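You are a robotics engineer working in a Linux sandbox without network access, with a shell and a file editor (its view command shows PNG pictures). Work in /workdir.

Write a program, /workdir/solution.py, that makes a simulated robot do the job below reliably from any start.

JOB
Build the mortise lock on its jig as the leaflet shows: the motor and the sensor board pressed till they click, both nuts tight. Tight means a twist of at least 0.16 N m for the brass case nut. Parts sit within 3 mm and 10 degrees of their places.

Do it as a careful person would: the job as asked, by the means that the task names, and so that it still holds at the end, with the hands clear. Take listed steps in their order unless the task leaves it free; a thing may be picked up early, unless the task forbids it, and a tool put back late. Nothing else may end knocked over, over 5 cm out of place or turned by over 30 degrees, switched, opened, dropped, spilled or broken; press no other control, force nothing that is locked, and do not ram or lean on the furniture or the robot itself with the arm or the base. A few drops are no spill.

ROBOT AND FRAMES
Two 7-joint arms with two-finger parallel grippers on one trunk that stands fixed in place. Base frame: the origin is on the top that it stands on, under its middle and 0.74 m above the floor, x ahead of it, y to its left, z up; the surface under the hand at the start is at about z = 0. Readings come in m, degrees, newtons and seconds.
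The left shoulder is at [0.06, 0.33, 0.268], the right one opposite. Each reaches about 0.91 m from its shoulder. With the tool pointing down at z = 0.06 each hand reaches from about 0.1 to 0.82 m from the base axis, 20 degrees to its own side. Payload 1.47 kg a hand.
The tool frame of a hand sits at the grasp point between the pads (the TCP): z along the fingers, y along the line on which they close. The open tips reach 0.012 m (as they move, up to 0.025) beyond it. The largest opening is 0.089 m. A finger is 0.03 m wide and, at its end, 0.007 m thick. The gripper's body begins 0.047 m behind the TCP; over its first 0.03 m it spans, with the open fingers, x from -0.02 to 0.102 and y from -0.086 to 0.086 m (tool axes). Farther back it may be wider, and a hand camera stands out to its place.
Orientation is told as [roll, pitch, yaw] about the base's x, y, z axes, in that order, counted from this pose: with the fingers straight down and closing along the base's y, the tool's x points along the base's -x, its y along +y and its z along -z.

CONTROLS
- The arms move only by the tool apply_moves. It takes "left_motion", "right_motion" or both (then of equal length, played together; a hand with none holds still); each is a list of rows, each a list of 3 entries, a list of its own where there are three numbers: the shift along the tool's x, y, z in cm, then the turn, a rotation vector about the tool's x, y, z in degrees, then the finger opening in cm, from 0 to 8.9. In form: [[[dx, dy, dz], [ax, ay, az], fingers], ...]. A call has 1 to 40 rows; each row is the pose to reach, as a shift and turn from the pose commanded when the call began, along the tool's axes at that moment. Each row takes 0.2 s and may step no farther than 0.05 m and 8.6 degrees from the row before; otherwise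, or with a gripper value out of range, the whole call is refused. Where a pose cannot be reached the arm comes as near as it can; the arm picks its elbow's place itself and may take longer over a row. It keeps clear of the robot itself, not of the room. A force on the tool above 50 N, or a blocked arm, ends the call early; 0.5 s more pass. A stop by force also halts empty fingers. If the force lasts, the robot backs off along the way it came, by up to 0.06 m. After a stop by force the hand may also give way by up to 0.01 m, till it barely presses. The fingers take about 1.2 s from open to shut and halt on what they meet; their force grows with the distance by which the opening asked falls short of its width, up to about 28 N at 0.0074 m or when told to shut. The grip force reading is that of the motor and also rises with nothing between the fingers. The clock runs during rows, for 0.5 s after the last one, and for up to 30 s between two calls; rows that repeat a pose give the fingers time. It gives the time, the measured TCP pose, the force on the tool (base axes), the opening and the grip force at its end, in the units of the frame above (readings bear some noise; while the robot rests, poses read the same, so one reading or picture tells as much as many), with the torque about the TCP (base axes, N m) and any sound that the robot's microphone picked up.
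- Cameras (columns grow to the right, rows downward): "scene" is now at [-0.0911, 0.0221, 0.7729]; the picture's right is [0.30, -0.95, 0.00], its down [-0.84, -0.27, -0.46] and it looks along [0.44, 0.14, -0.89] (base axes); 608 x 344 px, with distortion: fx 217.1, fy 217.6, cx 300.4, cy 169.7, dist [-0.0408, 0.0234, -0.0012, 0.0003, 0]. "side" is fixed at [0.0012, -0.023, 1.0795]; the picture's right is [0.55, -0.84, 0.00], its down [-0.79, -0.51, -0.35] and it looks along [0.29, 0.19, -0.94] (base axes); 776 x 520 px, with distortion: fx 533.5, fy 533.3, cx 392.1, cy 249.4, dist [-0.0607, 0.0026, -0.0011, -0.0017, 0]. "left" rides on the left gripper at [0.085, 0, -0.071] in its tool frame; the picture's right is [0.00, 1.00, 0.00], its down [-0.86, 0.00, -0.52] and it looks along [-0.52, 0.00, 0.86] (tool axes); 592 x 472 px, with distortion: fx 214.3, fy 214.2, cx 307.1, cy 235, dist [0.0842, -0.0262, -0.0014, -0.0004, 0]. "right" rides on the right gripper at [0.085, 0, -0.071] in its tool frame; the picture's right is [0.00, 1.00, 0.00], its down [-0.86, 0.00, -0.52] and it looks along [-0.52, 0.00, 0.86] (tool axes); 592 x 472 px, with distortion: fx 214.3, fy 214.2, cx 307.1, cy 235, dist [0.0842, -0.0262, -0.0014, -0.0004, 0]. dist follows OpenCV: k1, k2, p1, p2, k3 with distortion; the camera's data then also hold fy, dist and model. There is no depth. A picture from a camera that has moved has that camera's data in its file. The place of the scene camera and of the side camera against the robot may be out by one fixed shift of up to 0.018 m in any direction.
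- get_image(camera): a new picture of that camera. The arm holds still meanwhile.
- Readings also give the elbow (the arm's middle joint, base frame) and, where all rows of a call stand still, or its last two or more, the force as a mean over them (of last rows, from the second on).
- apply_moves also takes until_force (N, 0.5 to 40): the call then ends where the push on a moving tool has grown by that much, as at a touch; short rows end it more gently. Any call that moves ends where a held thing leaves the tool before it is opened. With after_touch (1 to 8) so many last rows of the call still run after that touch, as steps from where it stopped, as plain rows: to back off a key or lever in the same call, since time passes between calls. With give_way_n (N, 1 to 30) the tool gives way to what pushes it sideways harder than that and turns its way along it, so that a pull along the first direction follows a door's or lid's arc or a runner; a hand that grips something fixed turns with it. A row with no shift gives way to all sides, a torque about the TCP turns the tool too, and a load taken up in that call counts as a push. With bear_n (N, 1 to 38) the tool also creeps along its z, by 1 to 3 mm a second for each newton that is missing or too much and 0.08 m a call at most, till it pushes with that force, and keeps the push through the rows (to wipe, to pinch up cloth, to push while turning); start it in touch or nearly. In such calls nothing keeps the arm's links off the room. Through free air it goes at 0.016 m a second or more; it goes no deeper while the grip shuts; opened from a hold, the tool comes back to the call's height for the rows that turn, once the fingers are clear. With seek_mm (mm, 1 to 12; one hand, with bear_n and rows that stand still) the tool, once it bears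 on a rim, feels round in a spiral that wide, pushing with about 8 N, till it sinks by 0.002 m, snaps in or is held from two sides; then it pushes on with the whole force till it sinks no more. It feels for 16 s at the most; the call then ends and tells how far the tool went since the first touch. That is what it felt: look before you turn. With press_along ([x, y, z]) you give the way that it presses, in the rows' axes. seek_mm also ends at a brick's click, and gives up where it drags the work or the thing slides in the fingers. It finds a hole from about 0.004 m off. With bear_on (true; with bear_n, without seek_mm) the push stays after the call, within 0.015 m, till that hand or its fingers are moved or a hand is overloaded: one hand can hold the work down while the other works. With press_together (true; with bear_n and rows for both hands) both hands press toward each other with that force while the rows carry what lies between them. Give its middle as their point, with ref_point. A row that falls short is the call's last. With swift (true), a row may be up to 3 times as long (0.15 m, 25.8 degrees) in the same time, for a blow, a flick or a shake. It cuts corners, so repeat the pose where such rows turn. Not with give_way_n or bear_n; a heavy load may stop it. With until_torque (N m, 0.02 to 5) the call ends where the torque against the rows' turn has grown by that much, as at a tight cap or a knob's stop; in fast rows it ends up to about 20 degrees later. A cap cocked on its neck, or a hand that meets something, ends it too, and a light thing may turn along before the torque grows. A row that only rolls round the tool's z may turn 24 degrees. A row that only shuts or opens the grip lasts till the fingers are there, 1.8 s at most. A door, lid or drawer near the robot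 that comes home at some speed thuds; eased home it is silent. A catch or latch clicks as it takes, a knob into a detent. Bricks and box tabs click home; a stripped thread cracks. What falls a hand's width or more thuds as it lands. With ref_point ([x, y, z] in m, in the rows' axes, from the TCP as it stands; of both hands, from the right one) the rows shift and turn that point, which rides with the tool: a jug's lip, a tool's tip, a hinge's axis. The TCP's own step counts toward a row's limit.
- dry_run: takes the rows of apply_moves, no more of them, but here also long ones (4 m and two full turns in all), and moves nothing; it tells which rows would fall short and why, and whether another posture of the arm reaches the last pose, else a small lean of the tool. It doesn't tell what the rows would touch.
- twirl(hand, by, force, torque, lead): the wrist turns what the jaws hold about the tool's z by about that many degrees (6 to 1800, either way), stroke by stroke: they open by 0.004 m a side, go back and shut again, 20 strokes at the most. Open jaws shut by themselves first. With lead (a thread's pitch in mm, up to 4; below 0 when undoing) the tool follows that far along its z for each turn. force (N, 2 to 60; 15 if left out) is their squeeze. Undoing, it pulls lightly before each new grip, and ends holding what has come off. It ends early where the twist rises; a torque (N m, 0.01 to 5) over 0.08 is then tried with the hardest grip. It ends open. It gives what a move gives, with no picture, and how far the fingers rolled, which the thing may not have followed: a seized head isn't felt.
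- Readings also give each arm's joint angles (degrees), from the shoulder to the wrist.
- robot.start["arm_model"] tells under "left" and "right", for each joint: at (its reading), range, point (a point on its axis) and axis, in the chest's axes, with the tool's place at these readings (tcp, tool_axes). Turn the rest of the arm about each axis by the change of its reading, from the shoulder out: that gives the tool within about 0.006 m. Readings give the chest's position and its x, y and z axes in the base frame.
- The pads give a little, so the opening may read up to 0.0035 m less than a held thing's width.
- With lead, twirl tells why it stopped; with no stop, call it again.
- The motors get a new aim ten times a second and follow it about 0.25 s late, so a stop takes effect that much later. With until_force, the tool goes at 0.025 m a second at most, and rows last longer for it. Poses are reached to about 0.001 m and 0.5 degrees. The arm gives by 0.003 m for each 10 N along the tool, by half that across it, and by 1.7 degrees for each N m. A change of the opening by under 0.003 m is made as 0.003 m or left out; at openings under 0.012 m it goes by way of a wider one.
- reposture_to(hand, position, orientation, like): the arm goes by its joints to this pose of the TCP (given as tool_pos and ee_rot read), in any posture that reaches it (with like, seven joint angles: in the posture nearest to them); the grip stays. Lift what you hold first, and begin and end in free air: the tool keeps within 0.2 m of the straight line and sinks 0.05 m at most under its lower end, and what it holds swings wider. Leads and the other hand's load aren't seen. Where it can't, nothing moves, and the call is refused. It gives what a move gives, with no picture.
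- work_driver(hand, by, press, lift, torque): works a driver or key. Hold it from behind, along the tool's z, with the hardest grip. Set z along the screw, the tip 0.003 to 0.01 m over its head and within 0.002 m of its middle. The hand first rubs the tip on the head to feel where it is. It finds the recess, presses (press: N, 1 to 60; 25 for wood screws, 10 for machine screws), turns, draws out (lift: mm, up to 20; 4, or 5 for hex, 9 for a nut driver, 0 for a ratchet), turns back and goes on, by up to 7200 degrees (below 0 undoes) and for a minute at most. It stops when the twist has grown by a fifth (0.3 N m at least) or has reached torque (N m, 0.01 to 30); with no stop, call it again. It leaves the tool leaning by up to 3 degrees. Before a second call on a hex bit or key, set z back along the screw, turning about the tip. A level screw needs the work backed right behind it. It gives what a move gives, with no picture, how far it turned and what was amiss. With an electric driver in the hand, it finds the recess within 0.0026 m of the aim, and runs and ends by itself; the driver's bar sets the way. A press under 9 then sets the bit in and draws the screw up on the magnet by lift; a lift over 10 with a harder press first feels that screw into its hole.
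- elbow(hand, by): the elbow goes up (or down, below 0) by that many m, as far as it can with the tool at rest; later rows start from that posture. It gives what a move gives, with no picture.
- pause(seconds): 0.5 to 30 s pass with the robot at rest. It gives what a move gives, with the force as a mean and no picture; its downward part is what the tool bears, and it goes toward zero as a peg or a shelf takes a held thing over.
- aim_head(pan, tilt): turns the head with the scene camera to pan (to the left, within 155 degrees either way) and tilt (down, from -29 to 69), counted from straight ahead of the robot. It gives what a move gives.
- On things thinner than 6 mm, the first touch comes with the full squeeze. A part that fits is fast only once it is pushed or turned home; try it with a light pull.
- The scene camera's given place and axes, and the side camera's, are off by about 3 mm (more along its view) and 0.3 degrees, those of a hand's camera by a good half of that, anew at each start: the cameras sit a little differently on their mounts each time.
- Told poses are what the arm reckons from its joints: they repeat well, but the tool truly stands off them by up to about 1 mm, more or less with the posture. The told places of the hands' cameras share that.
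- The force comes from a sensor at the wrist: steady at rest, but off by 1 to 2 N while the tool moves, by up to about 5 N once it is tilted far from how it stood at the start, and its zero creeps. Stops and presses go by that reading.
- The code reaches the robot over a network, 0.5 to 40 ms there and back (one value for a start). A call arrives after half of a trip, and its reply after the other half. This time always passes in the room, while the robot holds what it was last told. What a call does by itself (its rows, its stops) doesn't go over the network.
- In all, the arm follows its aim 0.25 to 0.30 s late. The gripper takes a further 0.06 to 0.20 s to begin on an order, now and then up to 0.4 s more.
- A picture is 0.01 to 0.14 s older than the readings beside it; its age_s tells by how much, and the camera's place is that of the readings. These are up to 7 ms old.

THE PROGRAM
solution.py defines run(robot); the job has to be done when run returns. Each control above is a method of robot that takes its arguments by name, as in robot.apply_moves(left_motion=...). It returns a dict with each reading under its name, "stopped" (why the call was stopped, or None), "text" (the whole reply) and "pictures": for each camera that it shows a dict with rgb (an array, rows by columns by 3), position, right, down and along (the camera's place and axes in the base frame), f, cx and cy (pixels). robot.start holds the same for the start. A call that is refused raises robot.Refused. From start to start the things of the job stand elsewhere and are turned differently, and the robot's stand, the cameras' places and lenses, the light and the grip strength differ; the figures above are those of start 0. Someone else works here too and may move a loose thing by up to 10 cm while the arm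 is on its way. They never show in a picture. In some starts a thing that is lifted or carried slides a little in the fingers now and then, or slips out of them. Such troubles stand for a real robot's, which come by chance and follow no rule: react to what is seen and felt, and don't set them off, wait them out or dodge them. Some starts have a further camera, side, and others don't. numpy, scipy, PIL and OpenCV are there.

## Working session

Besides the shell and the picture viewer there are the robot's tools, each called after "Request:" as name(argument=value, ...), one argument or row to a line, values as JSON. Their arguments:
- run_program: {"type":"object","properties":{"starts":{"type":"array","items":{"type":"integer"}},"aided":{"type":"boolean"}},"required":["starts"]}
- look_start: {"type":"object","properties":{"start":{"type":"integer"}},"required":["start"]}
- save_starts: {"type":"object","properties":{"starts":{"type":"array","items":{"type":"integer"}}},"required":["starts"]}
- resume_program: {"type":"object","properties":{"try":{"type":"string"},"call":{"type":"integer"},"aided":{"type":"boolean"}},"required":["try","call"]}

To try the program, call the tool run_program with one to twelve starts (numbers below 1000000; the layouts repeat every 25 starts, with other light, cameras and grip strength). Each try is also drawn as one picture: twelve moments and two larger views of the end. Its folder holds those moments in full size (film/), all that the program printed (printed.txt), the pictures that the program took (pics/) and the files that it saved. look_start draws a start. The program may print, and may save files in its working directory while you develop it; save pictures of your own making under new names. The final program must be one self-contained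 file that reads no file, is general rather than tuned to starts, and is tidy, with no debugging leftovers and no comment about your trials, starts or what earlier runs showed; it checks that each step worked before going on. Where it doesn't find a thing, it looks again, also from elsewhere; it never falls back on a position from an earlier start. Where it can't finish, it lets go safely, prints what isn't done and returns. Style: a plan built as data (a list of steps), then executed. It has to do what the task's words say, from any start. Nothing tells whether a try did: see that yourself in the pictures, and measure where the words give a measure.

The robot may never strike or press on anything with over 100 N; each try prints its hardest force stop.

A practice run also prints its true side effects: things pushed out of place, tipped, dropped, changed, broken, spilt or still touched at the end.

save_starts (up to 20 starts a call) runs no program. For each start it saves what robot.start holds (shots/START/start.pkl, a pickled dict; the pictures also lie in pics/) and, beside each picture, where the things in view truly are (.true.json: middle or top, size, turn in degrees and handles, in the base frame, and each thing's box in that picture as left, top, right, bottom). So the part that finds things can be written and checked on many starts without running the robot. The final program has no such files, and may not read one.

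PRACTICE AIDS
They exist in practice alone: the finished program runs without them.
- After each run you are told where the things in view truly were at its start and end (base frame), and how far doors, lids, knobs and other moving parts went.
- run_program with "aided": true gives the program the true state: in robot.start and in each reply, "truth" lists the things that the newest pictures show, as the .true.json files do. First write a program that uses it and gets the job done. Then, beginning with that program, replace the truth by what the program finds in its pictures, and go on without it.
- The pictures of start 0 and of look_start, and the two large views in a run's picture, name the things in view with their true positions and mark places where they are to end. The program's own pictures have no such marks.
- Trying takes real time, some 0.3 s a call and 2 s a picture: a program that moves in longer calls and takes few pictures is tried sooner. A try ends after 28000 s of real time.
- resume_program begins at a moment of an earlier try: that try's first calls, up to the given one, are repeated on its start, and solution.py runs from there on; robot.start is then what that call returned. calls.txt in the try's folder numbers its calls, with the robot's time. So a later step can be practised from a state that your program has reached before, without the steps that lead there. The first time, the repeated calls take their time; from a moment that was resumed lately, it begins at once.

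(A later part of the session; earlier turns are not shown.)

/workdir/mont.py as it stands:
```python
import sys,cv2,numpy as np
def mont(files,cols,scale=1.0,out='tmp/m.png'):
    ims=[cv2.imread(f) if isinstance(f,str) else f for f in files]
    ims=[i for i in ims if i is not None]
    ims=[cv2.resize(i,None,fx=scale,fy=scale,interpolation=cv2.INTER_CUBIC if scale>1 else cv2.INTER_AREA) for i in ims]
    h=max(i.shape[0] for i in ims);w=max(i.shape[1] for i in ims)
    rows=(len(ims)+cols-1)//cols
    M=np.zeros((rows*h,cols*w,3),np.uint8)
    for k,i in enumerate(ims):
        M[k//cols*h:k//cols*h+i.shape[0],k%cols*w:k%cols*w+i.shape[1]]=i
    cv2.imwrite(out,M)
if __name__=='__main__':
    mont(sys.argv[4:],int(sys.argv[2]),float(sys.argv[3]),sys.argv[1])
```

View /workdir/tmp/m.png

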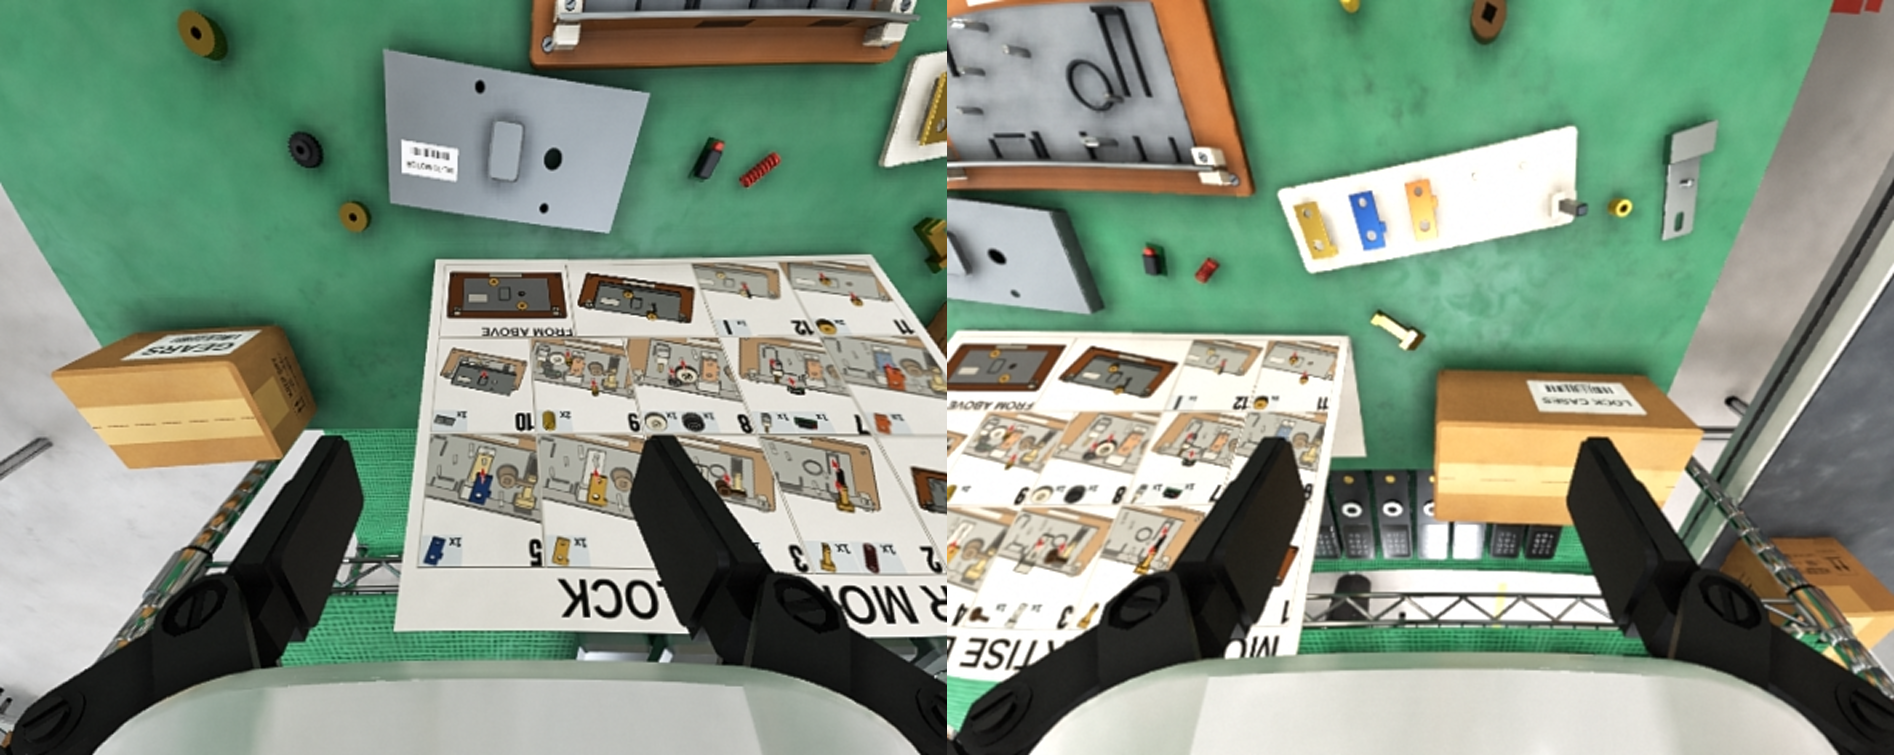

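View /workdir/tmp/m2.png

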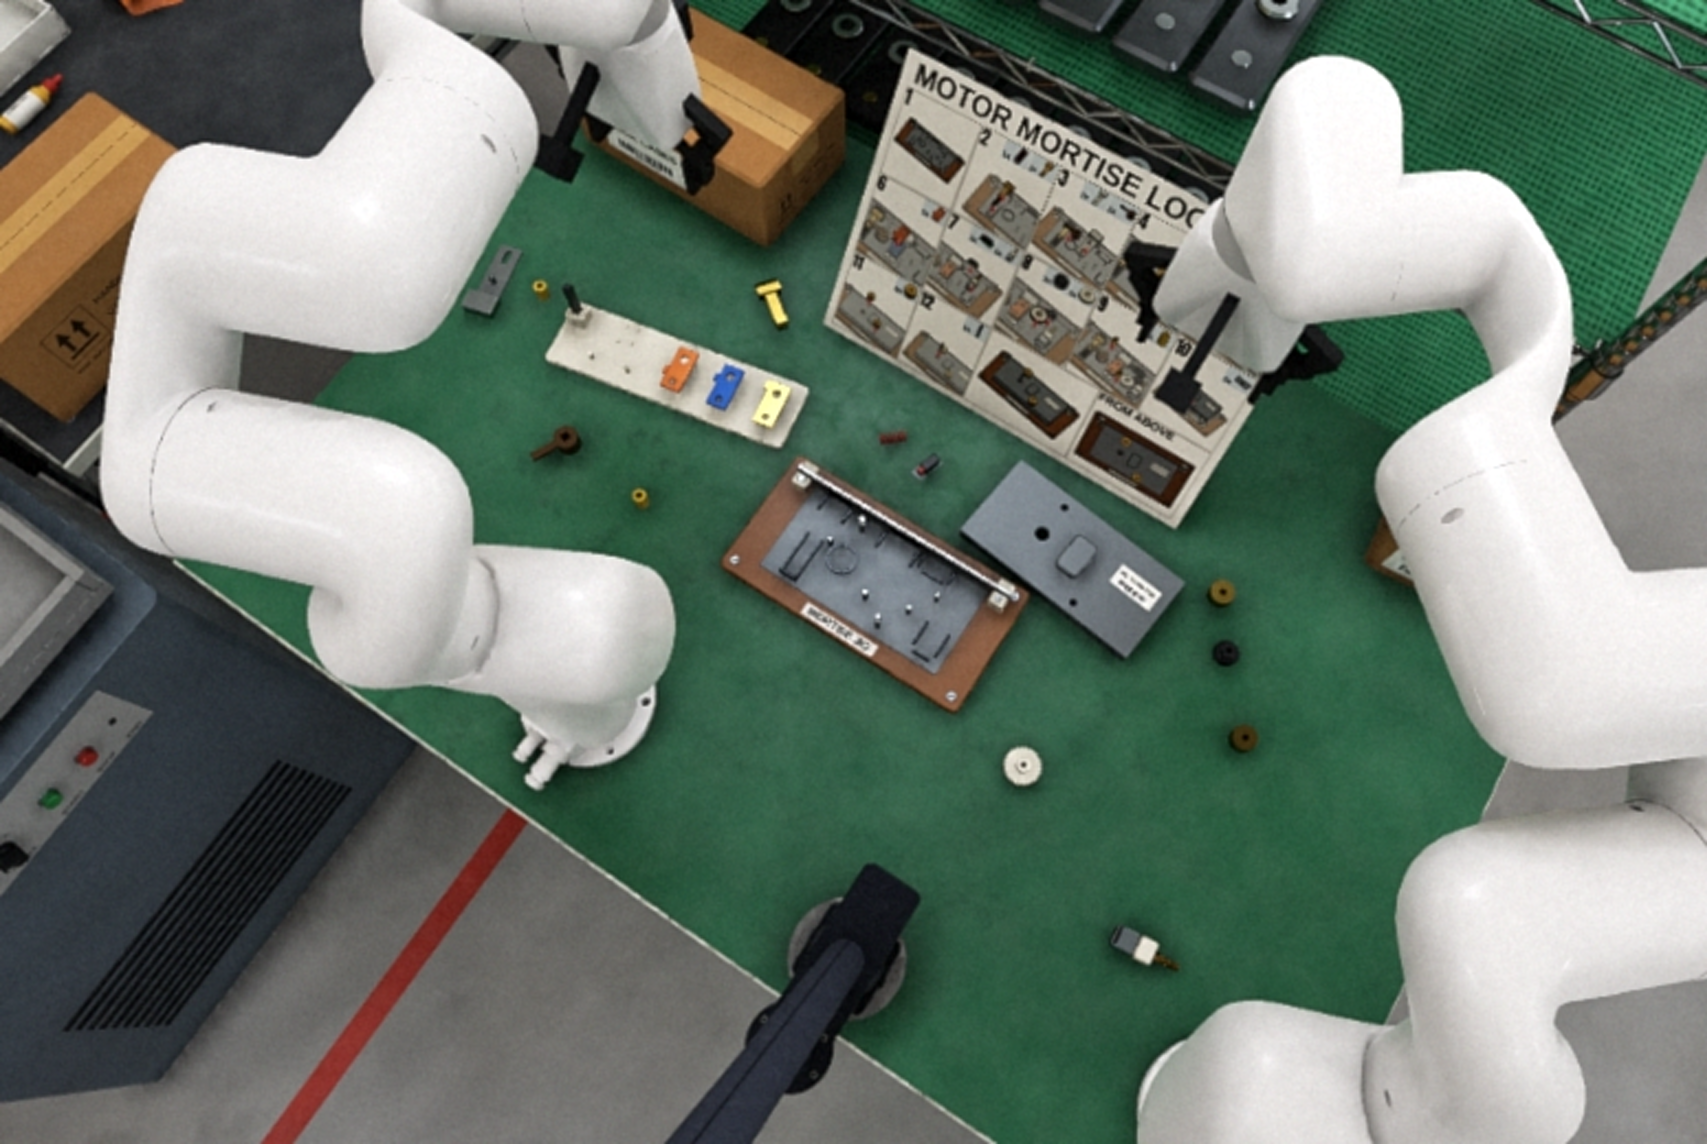

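```bash
cd /workdir; cat > camlib.py <<'E'
import json,cv2,numpy as np
class Cam:
    def __init__(s,d,rgb=None):
        s.p=np.array(d['position'],float)
        R=np.array([d['right'],d['down'],d['along']],float)
        u,_,vt=np.linalg.svd(R); s.R=u@vt
        s.K=np.array([[d['f'],0,d['cx']],[0,d.get('fy',d['f']),d['cy']],[0,0,1.]])
        s.dist=np.array(d.get('dist',[0]*5),float)
        s.rgb=rgb if rgb is not None else d.get('rgb')
    def proj(s,P):
        P=np.atleast_2d(P); c=(P-s.p)@s.R.T
        x=c[:,0]/c[:,2];y=c[:,1]/c[:,2];r2=x*x+y*y
        k1,k2,p1,p2,k3=s.dist
        d=1+k1*r2+k2*r2*r2+k3*r2**3
        xd=x*d+2*p1*x*y+p2*(r2+2*x*x);yd=y*d+p1*(r2+2*y*y)+2*p2*x*y
        return np.c_[xd*s.K[0,0]+s.K[0,2],yd*s.K[1,1]+s.K[1,2]]
    def ray(s,uv):
        uv=np.atleast_2d(np.array(uv,float))
        n=cv2.undistortPointsIter(uv[:,None,:],s.K,s.dist,None,None,(3,50,1e-10))[:,0]
        d=np.c_[n,np.ones(len(n))]@s.R
        return d/np.linalg.norm(d,axis=1)[:,None]
    def hit(s,uv,z):
        d=s.ray(uv); return s.p+d*((z-s.p[2])/d[:,2])[:,None]
def load(png):
    return Cam(json.load(open(png[:-4]+'.json')),cv2.imread(png)[:,:,::-1].copy())
def tri(obs):
    A=np.zeros((3,3));b=np.zeros(3)
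    for c,uv in obs:
        d=c.ray(uv)[0];M=np.eye(3)-np.outer(d,d);A+=M;b+=M@c.p
    return np.linalg.solve(A,b)
E
python3 - <<'E'
import sys; sys.path.insert(0,'/workdir')
from camlib import *
R=load('/workdir/shots/0/pics/000_right.png');L=load('/workdir/shots/0/pics/000_left.png');S=load('/workdir/shots/0/pics/000_side.png')
a=lambda x,y,k:(x/k,y/k)
print('bl',tri([(R,a(873,255,1.6)),(L,a(1349-947,336,1.6)),(S,a(824,322,2.2))]))
print('br',tri([(R,a(436,259,1.6)),(S,a(1177,526,2.2))]))
print('tl',tri([(L,a(1297-947,680,1.6)),(S,a(908,48,2.2))]))
print(S.hit([a(724,562,2.2),a(958,712,2.2),a(1030,595,2.2),a(800,458,2.2)],0.012))
E
```

```text
bl [0.51529836 0.36688377 0.01208395]
br [ 0.50903272 -0.04988617  0.02672582]
tl [0.67371329 0.36745612 0.26320926]
[[0.24544407 0.29608216 0.012     ]
 [0.24348973 0.02979099 0.012     ]
 [0.37798299 0.03147538 0.012     ]
 [0.37667884 0.29648741 0.012     ]]
```

```bash
cd /workdir; cat > base.py <<'E'
import numpy as np, pickle, time
from scipy.spatial.transform import Rotation as Rot
R0=np.diag([-1.,1,-1])
def RR(roll,pitch,yaw): return Rot.from_euler('xyz',[roll,pitch,yaw],degrees=True).as_matrix()@R0
class Arm:
    def __init__(s,robot,side):
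        s.r=robot;s.side=side;s.take(robot.start);s.sync();s.open=8.9
    def take(s,d):
        s.d=d
        s.mp=np.array(d[s.side+'_tool_pos']);s.mR=RR(*d[s.side+'_ee_rot']);s.q=np.array(d[s.side+'_joint angles'])
        s.F=np.array(d[s.side+'_ft_force']); s.w=d[s.side+'_opening']
        return d
    def sync(s): s.p=s.mp.copy();s.R=s.mR.copy()
    def go(s,p=None,R=None,open=None,step=0.04,astep=7.5,hold=0,**kw):
        p=s.p if p is None else np.array(p,float);R=s.R if R is None else R
        if open is not None:s.open=open
        dp=p-s.p;rv=Rot.from_matrix(s.R.T@R).as_rotvec(degrees=True)
        n=max(1,int(np.ceil(max(np.linalg.norm(dp)/step,np.linalg.norm(rv)/astep))))
        if n+hold>40:
            s.go(s.p+dp/2,s.R@Rot.from_rotvec(rv/2,degrees=True).as_matrix(),None,step,astep,0,**kw)
            if s.d['stopped']: return s.d
            return s.go(p,R,None,step,astep,hold,**kw)
        rows=[[(s.R.T@dp*100*min(1,(i+1)/n)).tolist(),(rv*min(1,(i+1)/n)).tolist(),s.open] for i in range(n+hold)]
        d=s.take(s.r.apply_moves(**{s.side+'_motion':rows},**kw))
        s.p=p.copy();s.R=R.copy()
        err=np.linalg.norm(s.mp-p)
        if d['stopped'] or err>0.004:
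            print('STOP',d['stopped'],'err',err,s.mp,s.q);s.sync()
        return d
    def rep(s,p,rpy,like=None):
        kw={} if like is None else {'like':list(like)}
        d=s.take(s.r.reposture_to(hand=s.side,position=list(map(float,p)),orientation=list(map(float,rpy)),**kw));s.sync();return d
    def pic(s):
        d=s.r.get_image(camera=s.side);s.take(d) if s.side+'_tool_pos' in d else None
        return d['pictures'][s.side]
E
cat base.py > solution.py; cat >> solution.py <<'E'
def run(robot):
    print([m for m in dir(robot) if not m.startswith('_')])
    A=Arm(robot,'right');L=Arm(robot,'left')
    d=L.go([0.35,0.55,0.32]);print(d['text'],list(d.keys()),list(d['pictures']))
    d=robot.get_image(camera='right');print(d['text'],list(d.keys()))
    bl=np.array([0.512,0.367,0.015]);up=np.array([0.54,0,0.842]);n=np.array([-0.842,0,0.54])
    A.go([0.42,0.0,0.28])
    for v,pitch in ((0.225,-57),(0.145,-50),(0.06,-25)):
        R=RR(0,pitch,0)
        for u in ((0.37,0.29,0.21,0.13,0.05) if pitch!=-50 else (0.05,0.13,0.21,0.29,0.37)):
            c=bl+up*v+np.array([0,-u,0])
            if pitch==-57: cam=c+n*0.115+up*(-0.02)
            elif pitch==-50: cam=c+n*0.125+up*(-0.0)
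            else: cam=c+n*0.15+up*0.04
            p=cam-R@np.array([0.085,0,-0.071])
            print('tip clear',(p+R[:,2]*0.012-bl)@n, p)
            A.go(p,R,until_force=10) if False else A.go(p,R)
            print(A.q)
            A.pic()
    A.go([0.35,0.16,0.2],RR(0,0,0))
    A.pic()
    for y in (0.08,0.16,0.24):
        for x in (0.44,0.39,0.34):
            A.go([x,y,0.085]);A.pic()
E
```

```text
(no output)
```

Request:
run_program(
  starts=[0],
  aided=true,
)

```text
start 0: the program ran to its end; ended at 35 s after 53 calls; force stops 0; side effects: none; picture: runs/002_start0/film.png
truly, at the start (base frame, m): brass latch bolt middle [0.507, 0.427, 0.009], turned -37.0 degrees; red bolt spring middle [0.443, 0.237, 0.006], turned -137.0 degrees; bronze follower middle [0.248, 0.515, 0.01], turned -23.0 degrees; steel dead bolt middle [0.369, 0.696, 0.009], turned 105.0 degrees; brass tumbler plate middle [0.402, 0.358, 0.018], turned -80.0 degrees; blue tumbler plate middle [0.393, 0.41, 0.018], turned -80.0 degrees; copper tumbler plate middle [0.384, 0.461, 0.018], turned -80.0 degrees; large white gear middle [0.228, -0.042, 0.008], turned -8.0 degrees; small black gear middle [0.427, -0.151, 0.008], turned 179.0 degrees; yellow spacer sleeve middle [0.384, 0.642, 0.01], turned 157.0 degrees; yellow spacer sleeve middle [0.249, 0.409, 0.01], turned -5.0 degrees; mortise case cover middle [0.427, 0.021, 0.014], turned -97.0 degrees; square handle bar middle [0.379, 0.586, 0.04], turned -80.0 degrees; brass case nut middle [0.475, -0.119, 0.009], turned 1.0 degrees; brass case nut middle [0.36, -0.202, 0.009], turned -80.0 degrees; worm drive motor middle [0.147, -0.217, 0.008], turned -175.0 degrees
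truly, at the end (base frame, m): brass latch bolt middle [0.507, 0.427, 0.009], turned -37.0 degrees; red bolt spring middle [0.443, 0.237, 0.006], turned -137.0 degrees; bronze follower middle [0.248, 0.515, 0.01], turned -23.0 degrees; steel dead bolt middle [0.369, 0.696, 0.009], turned 105.0 degrees; brass tumbler plate middle [0.402, 0.358, 0.018], turned -80.0 degrees; blue tumbler plate middle [0.393, 0.41, 0.018], turned -80.0 degrees; copper tumbler plate middle [0.384, 0.461, 0.018], turned -80.0 degrees; large white gear middle [0.228, -0.042, 0.008], turned -8.0 degrees; small black gear middle [0.427, -0.151, 0.008], turned 179.0 degrees; yellow spacer sleeve middle [0.384, 0.642, 0.01], turned 157.0 degrees; yellow spacer sleeve middle [0.249, 0.409, 0.01], turned -5.0 degrees; mortise case cover middle [0.427, 0.021, 0.014], turned -97.0 degrees; square handle bar middle [0.379, 0.586, 0.04], turned -80.0 degrees; brass case nut middle [0.475, -0.119, 0.009], turned 1.0 degrees; brass case nut middle [0.36, -0.202, 0.009], turned -80.0 degrees; worm drive motor middle [0.147, -0.217, 0.008], turned -175.0 degrees
] ['stopped', 'text', 't', 'left_tool_pos', 'left_ee_rot', 'left_ft_force', 'left_moment', 'left_opening', 'left_grip_force', 'left_joint angles', 'left_elbow', 'right_tool_pos', 'right_ee_rot', 'right_ft_force', 'right_moment', 'right_opening', 'right_grip_force', 'right_joint angles', 'right_elbow', "left joints allow a turn about the tool's z of", 'chest position', 'chest axes', 'head pan, tilt', 'truth', 'pictures'] []
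taken ['stopped', 'text', 'taken', 'truth', 'pictures']
tip clear 0.03155797047186197 [ 0.63170993 -0.003       0.28232763]
[ 22.   13.2  13.4 109.1 -81.2  30.7 -82.1]
tip clear 0.03155797047186197 [0.63170993 0.077      0.28232763]
[ 28.4  22.7  16.6  96.6 -78.1  40.5 -83.9]
tip clear 0.03155797047186197 [0.63170993 0.157      0.28232763]
[ 35.9  34.7  18.3  79.5 -75.9  49.5 -87.6]
tip clear 0.03155797047186197 [0.63170993 0.237      0.28232763]
[ 45.1  51.3  18.8  52.9 -73.3  58.6 -95.8]
tip clear 0.03155797047186197 [0.63170993 0.317      0.28232763]
STOP None err 0.045204844710251484 [0.6315 0.2718 0.2817] [  52.7   68.1   18.8   24.2  -70.9   64.7 -106.3]
[  52.7   68.1   18.8   24.2  -70.9   64.7 -106.3]
tip clear 0.03188210809593183 [0.5940761  0.317      0.22406586]
STOP None err 0.07313983854978358 [0.6263 0.2752 0.2747] [  53.4   69.1   19.    23.   -70.8   65.4 -106.5]
[  53.4   69.1   19.    23.   -70.8   65.4 -106.5]
tip clear 0.03188210809593183 [0.5940761  0.237      0.22406586]
[ 43.2  49.3  22.5  62.6 -71.4  58.4 -91.2]
tip clear 0.03188210809593183 [0.5940761  0.157      0.22406586]
[ 34.2  34.3  21.6  86.3 -73.1  49.  -85. ]
tip clear 0.03188210809593183 [0.5940761  0.077      0.22406586]
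[ 26.8  22.8  19.9 102.8 -75.   39.9 -82.2]
tip clear 0.03188210809593183 [ 0.5940761  -0.003       0.22406586]
[ 20.2  13.2  16.8 115.3 -77.9  30.4 -81.1]
tip clear 0.03446251504069183 [ 0.54674206 -0.003       0.1517747 ]
[  13.2   17.9   25.3  115.5  -40.9   34.3 -112.2]
tip clear 0.03446251504069183 [0.54674206 0.077      0.1517747 ]
[  22.    27.6   25.5  101.3  -43.7   42.9 -106.6]
tip clear 0.03446251504069183 [0.54674206 0.157      0.1517747 ]
[  31.4   38.9   25.1   83.4  -44.8   52.  -104.7]
tip clear 0.03446251504069183 [0.54674206 0.237      0.1517747 ]
[  42.6   54.4   23.7   56.4  -44.6   63.2 -107.3]
tip clear 0.03446251504069183 [0.54674206 0.317      0.1517747 ]
STOP None err 0.0411200502160798 [0.5455 0.2759 0.1521] [  53.9   74.    20.5   19.4  -42.    75.9 -116.2]
[  53.9   74.    20.5   19.4  -42.    75.9 -116.2]
```

```bash
cd /workdir; ls runs/002_start0 runs/002_start0/*; head -c 2500 runs/002_start0/printed.txt; head -20 runs/002_start0/calls.txt | cut -c1-300
```

```text
runs/002_start0/calls.txt
runs/002_start0/film.png
runs/002_start0/printed.txt
runs/002_start0/solution.py

runs/002_start0:
calls.txt
film
film.png
pics
printed.txt
solution.py

runs/002_start0/film:
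00_0s.png
01_6s.png
02_6s.png
03_12s.png
04_12s.png
05_18s.png
06_18s.png
07_25s.png
08_25s.png
09_30s.png
10_30s.png
11_35s.png

runs/002_start0/pics:
000_left.json
000_left.png
000_right.json
000_right.png
000_scene.json
000_scene.png
000_side.json
000_side.png
002_right.json
002_right.png
005_right.json
005_right.png
008_right.json
008_right.png
010_right.json
010_right.png
012_right.json
012_right.png
014_right.json
014_right.png
016_right.json
016_right.png
019_right.json
019_right.png
021_right.json
021_right.png
023_right.json
023_right.png
025_right.json
025_right.png
028_right.json
028_right.png
030_right.json
030_right.png
032_right.json
032_right.png
034_right.json
034_right.png
036_right.json
036_right.png
039_right.json
039_right.png
041_right.json
041_right.png
043_right.json
043_right.png
045_right.json
045_right.png
047_right.json
047_right.png
050_right.json
050_right.png
052_right.json
052_right.png
054_right.json
054_right.png
056_right.json
056_right.png
058_right.json
058_right.png
['Refused', 'start']
t: 1.3
left_tool_pos: [0.3496, 0.5505, 0.32]
left_ee_rot: [0.0, -0.1, -0.2]
left_ft_force: [-0.1, 0.0, -0.2]
left_moment: [-0.01, -0.02, -0.01]
left_opening: 0.0887
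left_grip_force: 0.2
left_joint angles: [-32.9, -22.4, -3.6, 123.9, -1.4, 78.5, 143.8]
left_elbow: [0.005, 0.2981, 0.559]
right_tool_pos: [0.5162, 0.0067, 0.2953]
right_ee_rot: [0.0, 0.0, 0.0]
right_ft_force: [0.0, 0.0, -0.1]
right_moment: [-0.01, 0.0, 0.0]
right_opening: 0.0887
right_grip_force: 0.1
right_joint angles: [19.6, 18.9, 20.9, 82.9, -6.8, 79.4, -139.3]
right_elbow: [0.187, -0.2648, 0.5293]
left joints allow a turn about the tool's z of: [360.0, -40.0]
chest position: [0.0001, -0.0, 0.268]
chest axes: [[1.0, 0.0001, 0.0], [-0.0001, 1.0, 0.0], [0.0, 0.0, 1.0]]
head pan, tilt: [17.7, 62.4] ['stopped', 'text', 't', 'left_tool_pos', 'left_ee_rot', 'left_ft_force', 'left_moment', 'left_opening', 'left_grip_force', 'left_joint angles', 'left_elbow', 'right_tool_pos', 'right_ee_rot', 'right_ft_force', 'right_moment', 'right_opening', 'right_grip_force', 'right_joint angles', 'right_elbow', "left joints allow a turn about the tool's z of", 'chest position', 'chest axes', 'head pan, tilt', 'truth', 'pictures'] []
taken ['stopped', 'text', 'taken', 'truth', 'pictures']
tip clear 0.03155797047186197 [ 0.63170993 -0.003       0.28232763]
[ 22.   13.2  13.4 109.1 -81.2  30.7 -82.1]
tip clear 0.03155797047186197 [0.63170993 0.077      0.28232763]
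[ 28.4  22.7  16.6  96.6 -78.1  40.5 -83.9]
tip clear 0.03155797047186197 [0.63170993 0.157      0.28232763]
[ 35.9  34.7  18.3  79.5 -75.9  49.5 -87.6]
tip clear 0.03155797047186197 [0.63170993 0.237      0.28232763]
[ 45.1  51.3  18.8  52.9 -73.3  58.6 -95.8]
tip clear 0.03155797047186197 [0.63170993 0.317      0.28232763]
STOP None err 0.045204844710251484 [0.6315 0.2718 0.2817] [  52.7   68.1   18.8   24.2  -70.9   64.7 -106.3]
[  52.7   68.1   18.8   24.2  -70.9   64.7 -106.3]
tip clear 0.03188210809593183 [0.5940761  0.317      0.22406586]
STOP None err 0.07313983854978358 [0.6263 0.2752 0.2747] [  53.4   69.1   19.    23.   -70.8   65.4 -106.5]
[  53.4   69.1   19.    23.   -70.8   65.4 -106.5]
tip clear 0.03188210809593183 [0.5940761  0.237      0.22406586]
[ 43.2  49.3  22.5  62.6 -71.4  58.4 -91.2]
tip clear 0.03188210809593183 [0.5940761  0.157      0.22406586]
[ 34.2  34.3  21.6  86.3 -73.1  49.  -85. ]
tip clear 0.03188210809593183 [0.5940761  0.077      0.22406586]
[ 26.8  22.8  19.9 102.8 -75.   39.9 -82.2]
tip clear 0.1 1.3 s apply_moves
2 1.3 s get_image
3 2.6 s apply_moves
4 4.9 s apply_moves
5 5.0 s get_image
6 6.1 s apply_moves
7 6.1 s get_image
8 7.1 s apply_moves
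9 7.1 s get_image
10 8.0 s apply_moves
11 8.1 s get_image
12 9.2 s apply_moves
13 9.2 s get_image
14 10.1 s apply_moves
15 10.1 s get_image
16 12.0 s apply_moves
17 12.0 s get_image
18 13.1 s apply_moves
19 13.1 s get_image
20 14.2 s apply_moves
```

View /workdir/runs/002_start0/film.png

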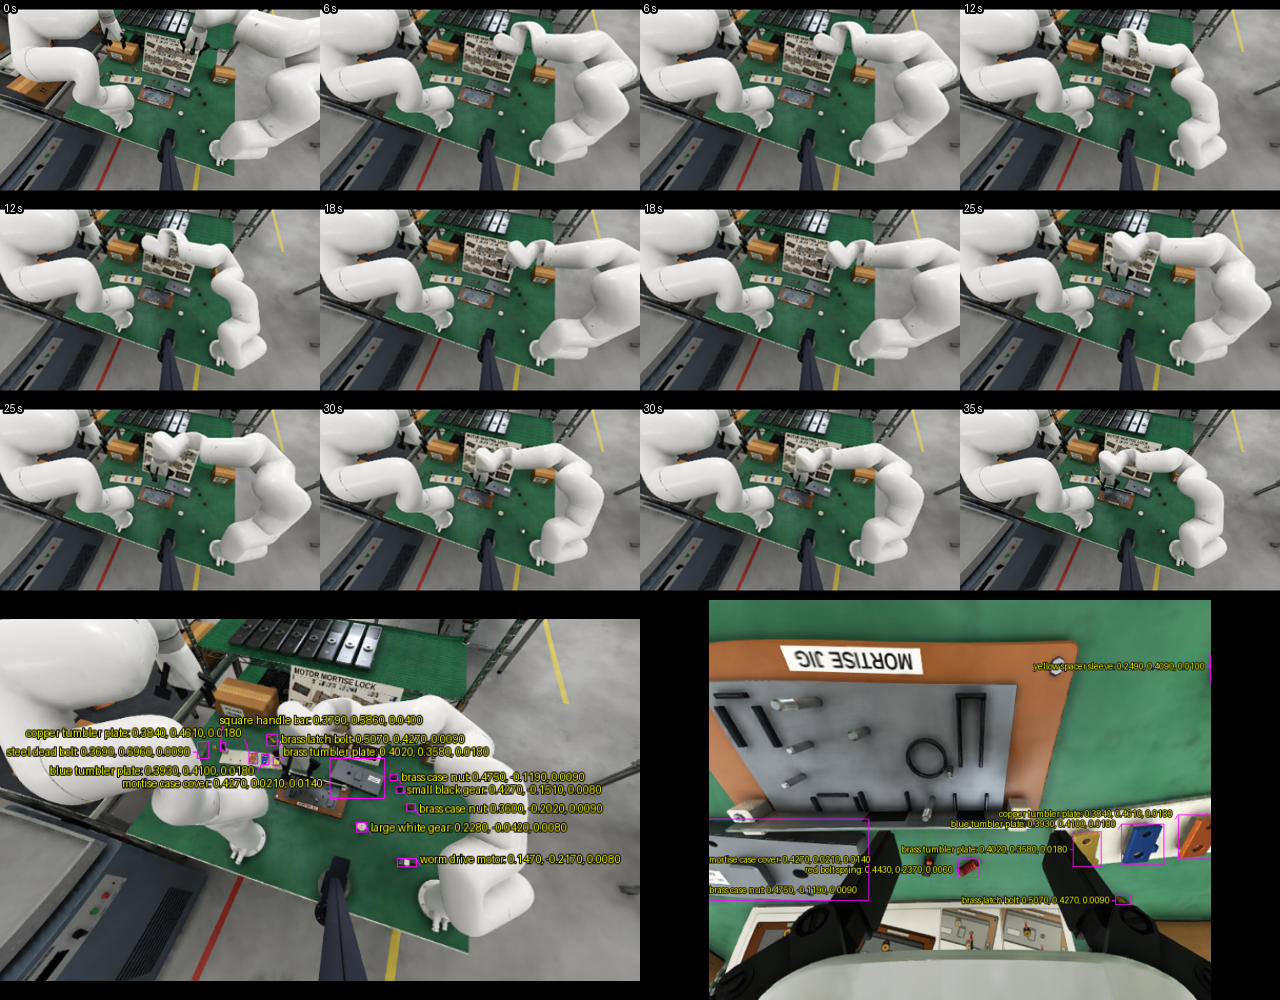

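```bash
cd /workdir; python3 - <<'E'
import cv2,glob
from mont import mont
fs=sorted(glob.glob('runs/002_start0/pics/0*_right.png'))[2:17]
ims=[cv2.rotate(cv2.imread(f),cv2.ROTATE_180) for f in fs]
mont(ims,3,1.0,'tmp/m.png')
print(fs)
E
```

```text
['runs/002_start0/pics/005_right.png', 'runs/002_start0/pics/008_right.png', 'runs/002_start0/pics/010_right.png', 'runs/002_start0/pics/012_right.png', 'runs/002_start0/pics/014_right.png', 'runs/002_start0/pics/016_right.png', 'runs/002_start0/pics/019_right.png', 'runs/002_start0/pics/021_right.png', 'runs/002_start0/pics/023_right.png', 'runs/002_start0/pics/025_right.png', 'runs/002_start0/pics/028_right.png', 'runs/002_start0/pics/030_right.png', 'runs/002_start0/pics/032_right.png', 'runs/002_start0/pics/034_right.png', 'runs/002_start0/pics/036_right.png']
```

View /workdir/tmp/m.png

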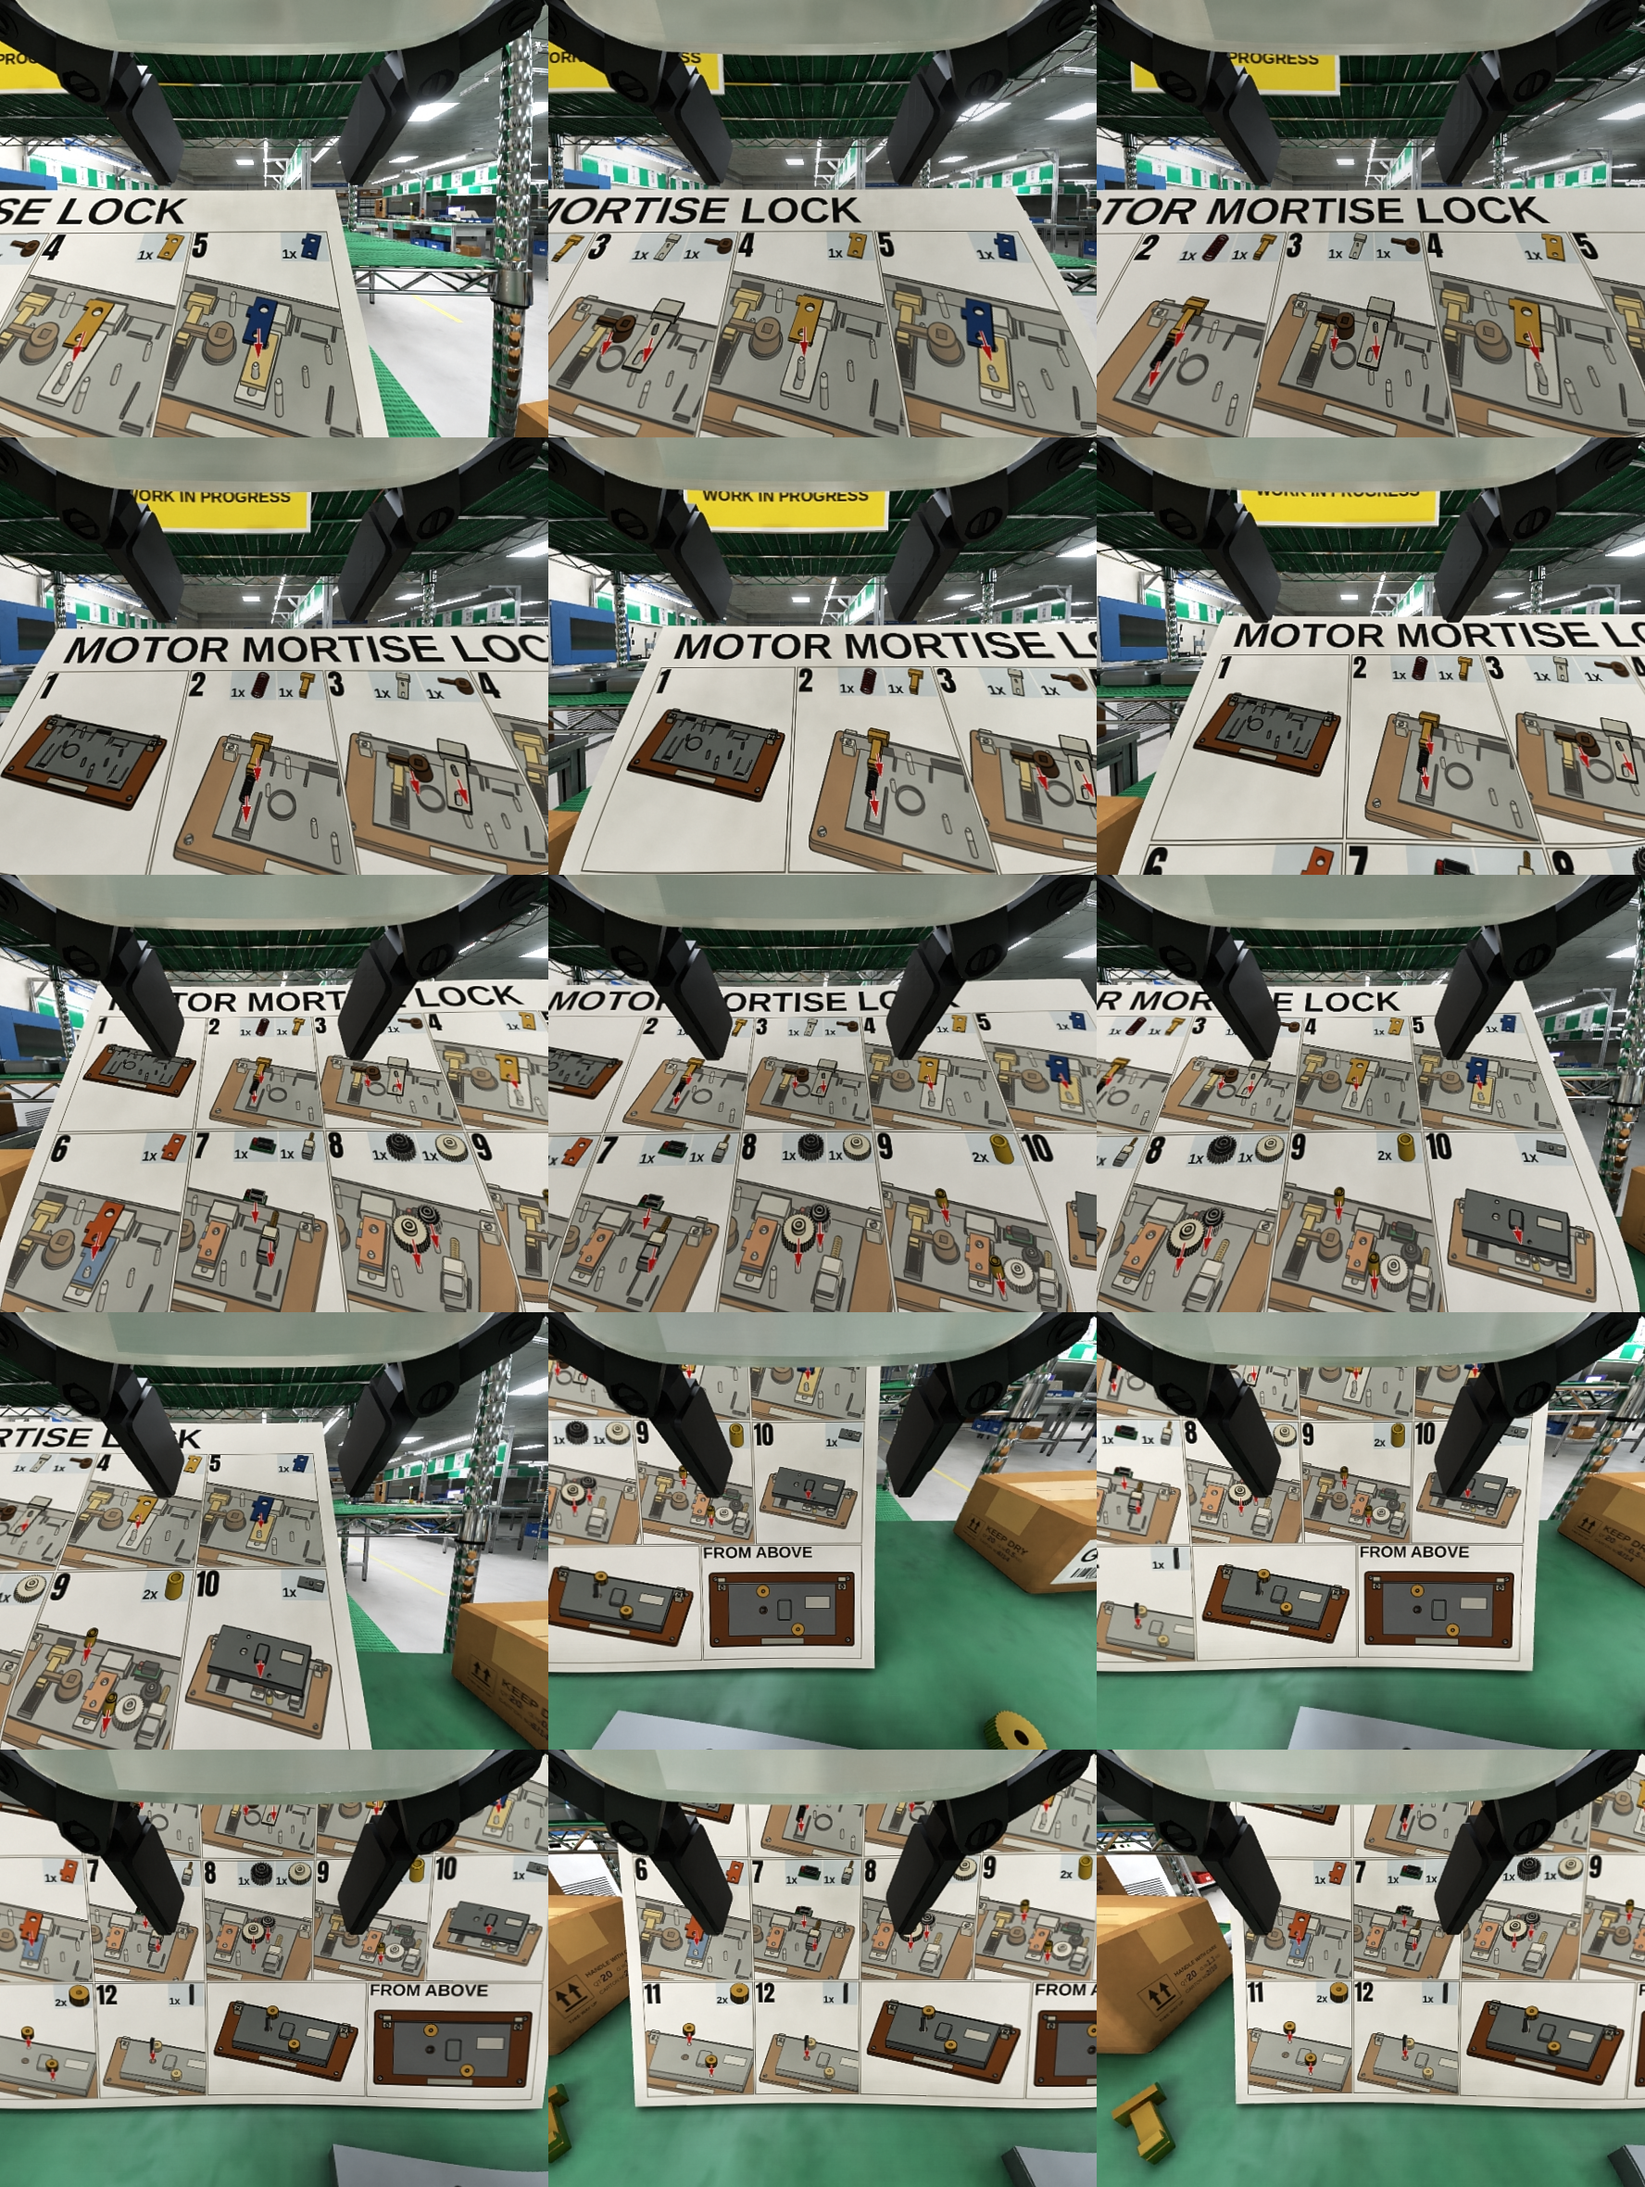

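```bash
cd /workdir; cat > leaf.py <<'E'
import cv2,glob,numpy as np
from camlib import *
fs=sorted(glob.glob('runs/002_start0/pics/0*_right.png'))[2:17]
C=[load(f) for f in fs]
def rect(c,bl,up,u0,u1,v0,v1,s):
    U,V=np.meshgrid(np.arange(u0,u1,s),np.arange(v1,v0,-s))
    P=bl+U[...,None]*np.array([0,-1,0])+V[...,None]*up
    uv=c.proj(P.reshape(-1,3)).reshape(*U.shape,2).astype(np.float32)
    return cv2.remap(c.rgb,uv[...,0],uv[...,1],cv2.INTER_LANCZOS4)[:,:,::-1]
bl=np.array([0.512,0.367,0.015]);up=np.array([0.54,0,0.842])
if __name__=='__main__':
    from mont import mont
    s=0.00014
    mont([rect(C[3],bl,up,0.085,0.175,0.165,0.265,s),rect(C[2],bl,up,0.165,0.255,0.165,0.265,s),rect(C[1],bl,up,0.245,0.335,0.165,0.265,s),rect(C[0],bl,up,0.325,0.415,0.165,0.265,s)],2,1,'tmp/m.png')
    mont([rect(C[6],bl,up,0.005,0.095,0.075,0.175,s),rect(C[6],bl,up,0.085,0.175,0.075,0.175,s),rect(C[7],bl,up,0.165,0.255,0.075,0.175,s),rect(C[8],bl,up,0.245,0.335,0.075,0.175,s)],2,1,'tmp/m2.png')
    s=0.00018
    mont([rect(C[9],bl,up,0.315,0.425,0.075,0.175,s),rect(C[13],bl,up,0.0,0.16,-0.02,0.085,s),rect(C[12],bl,up,0.15,0.29,-0.02,0.085,s),rect(C[11],bl,up,0.28,0.42,-0.02,0.085,s)],2,1,'tmp/m3.png')
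E
python3 leaf.py
```

```text
(no output)
```

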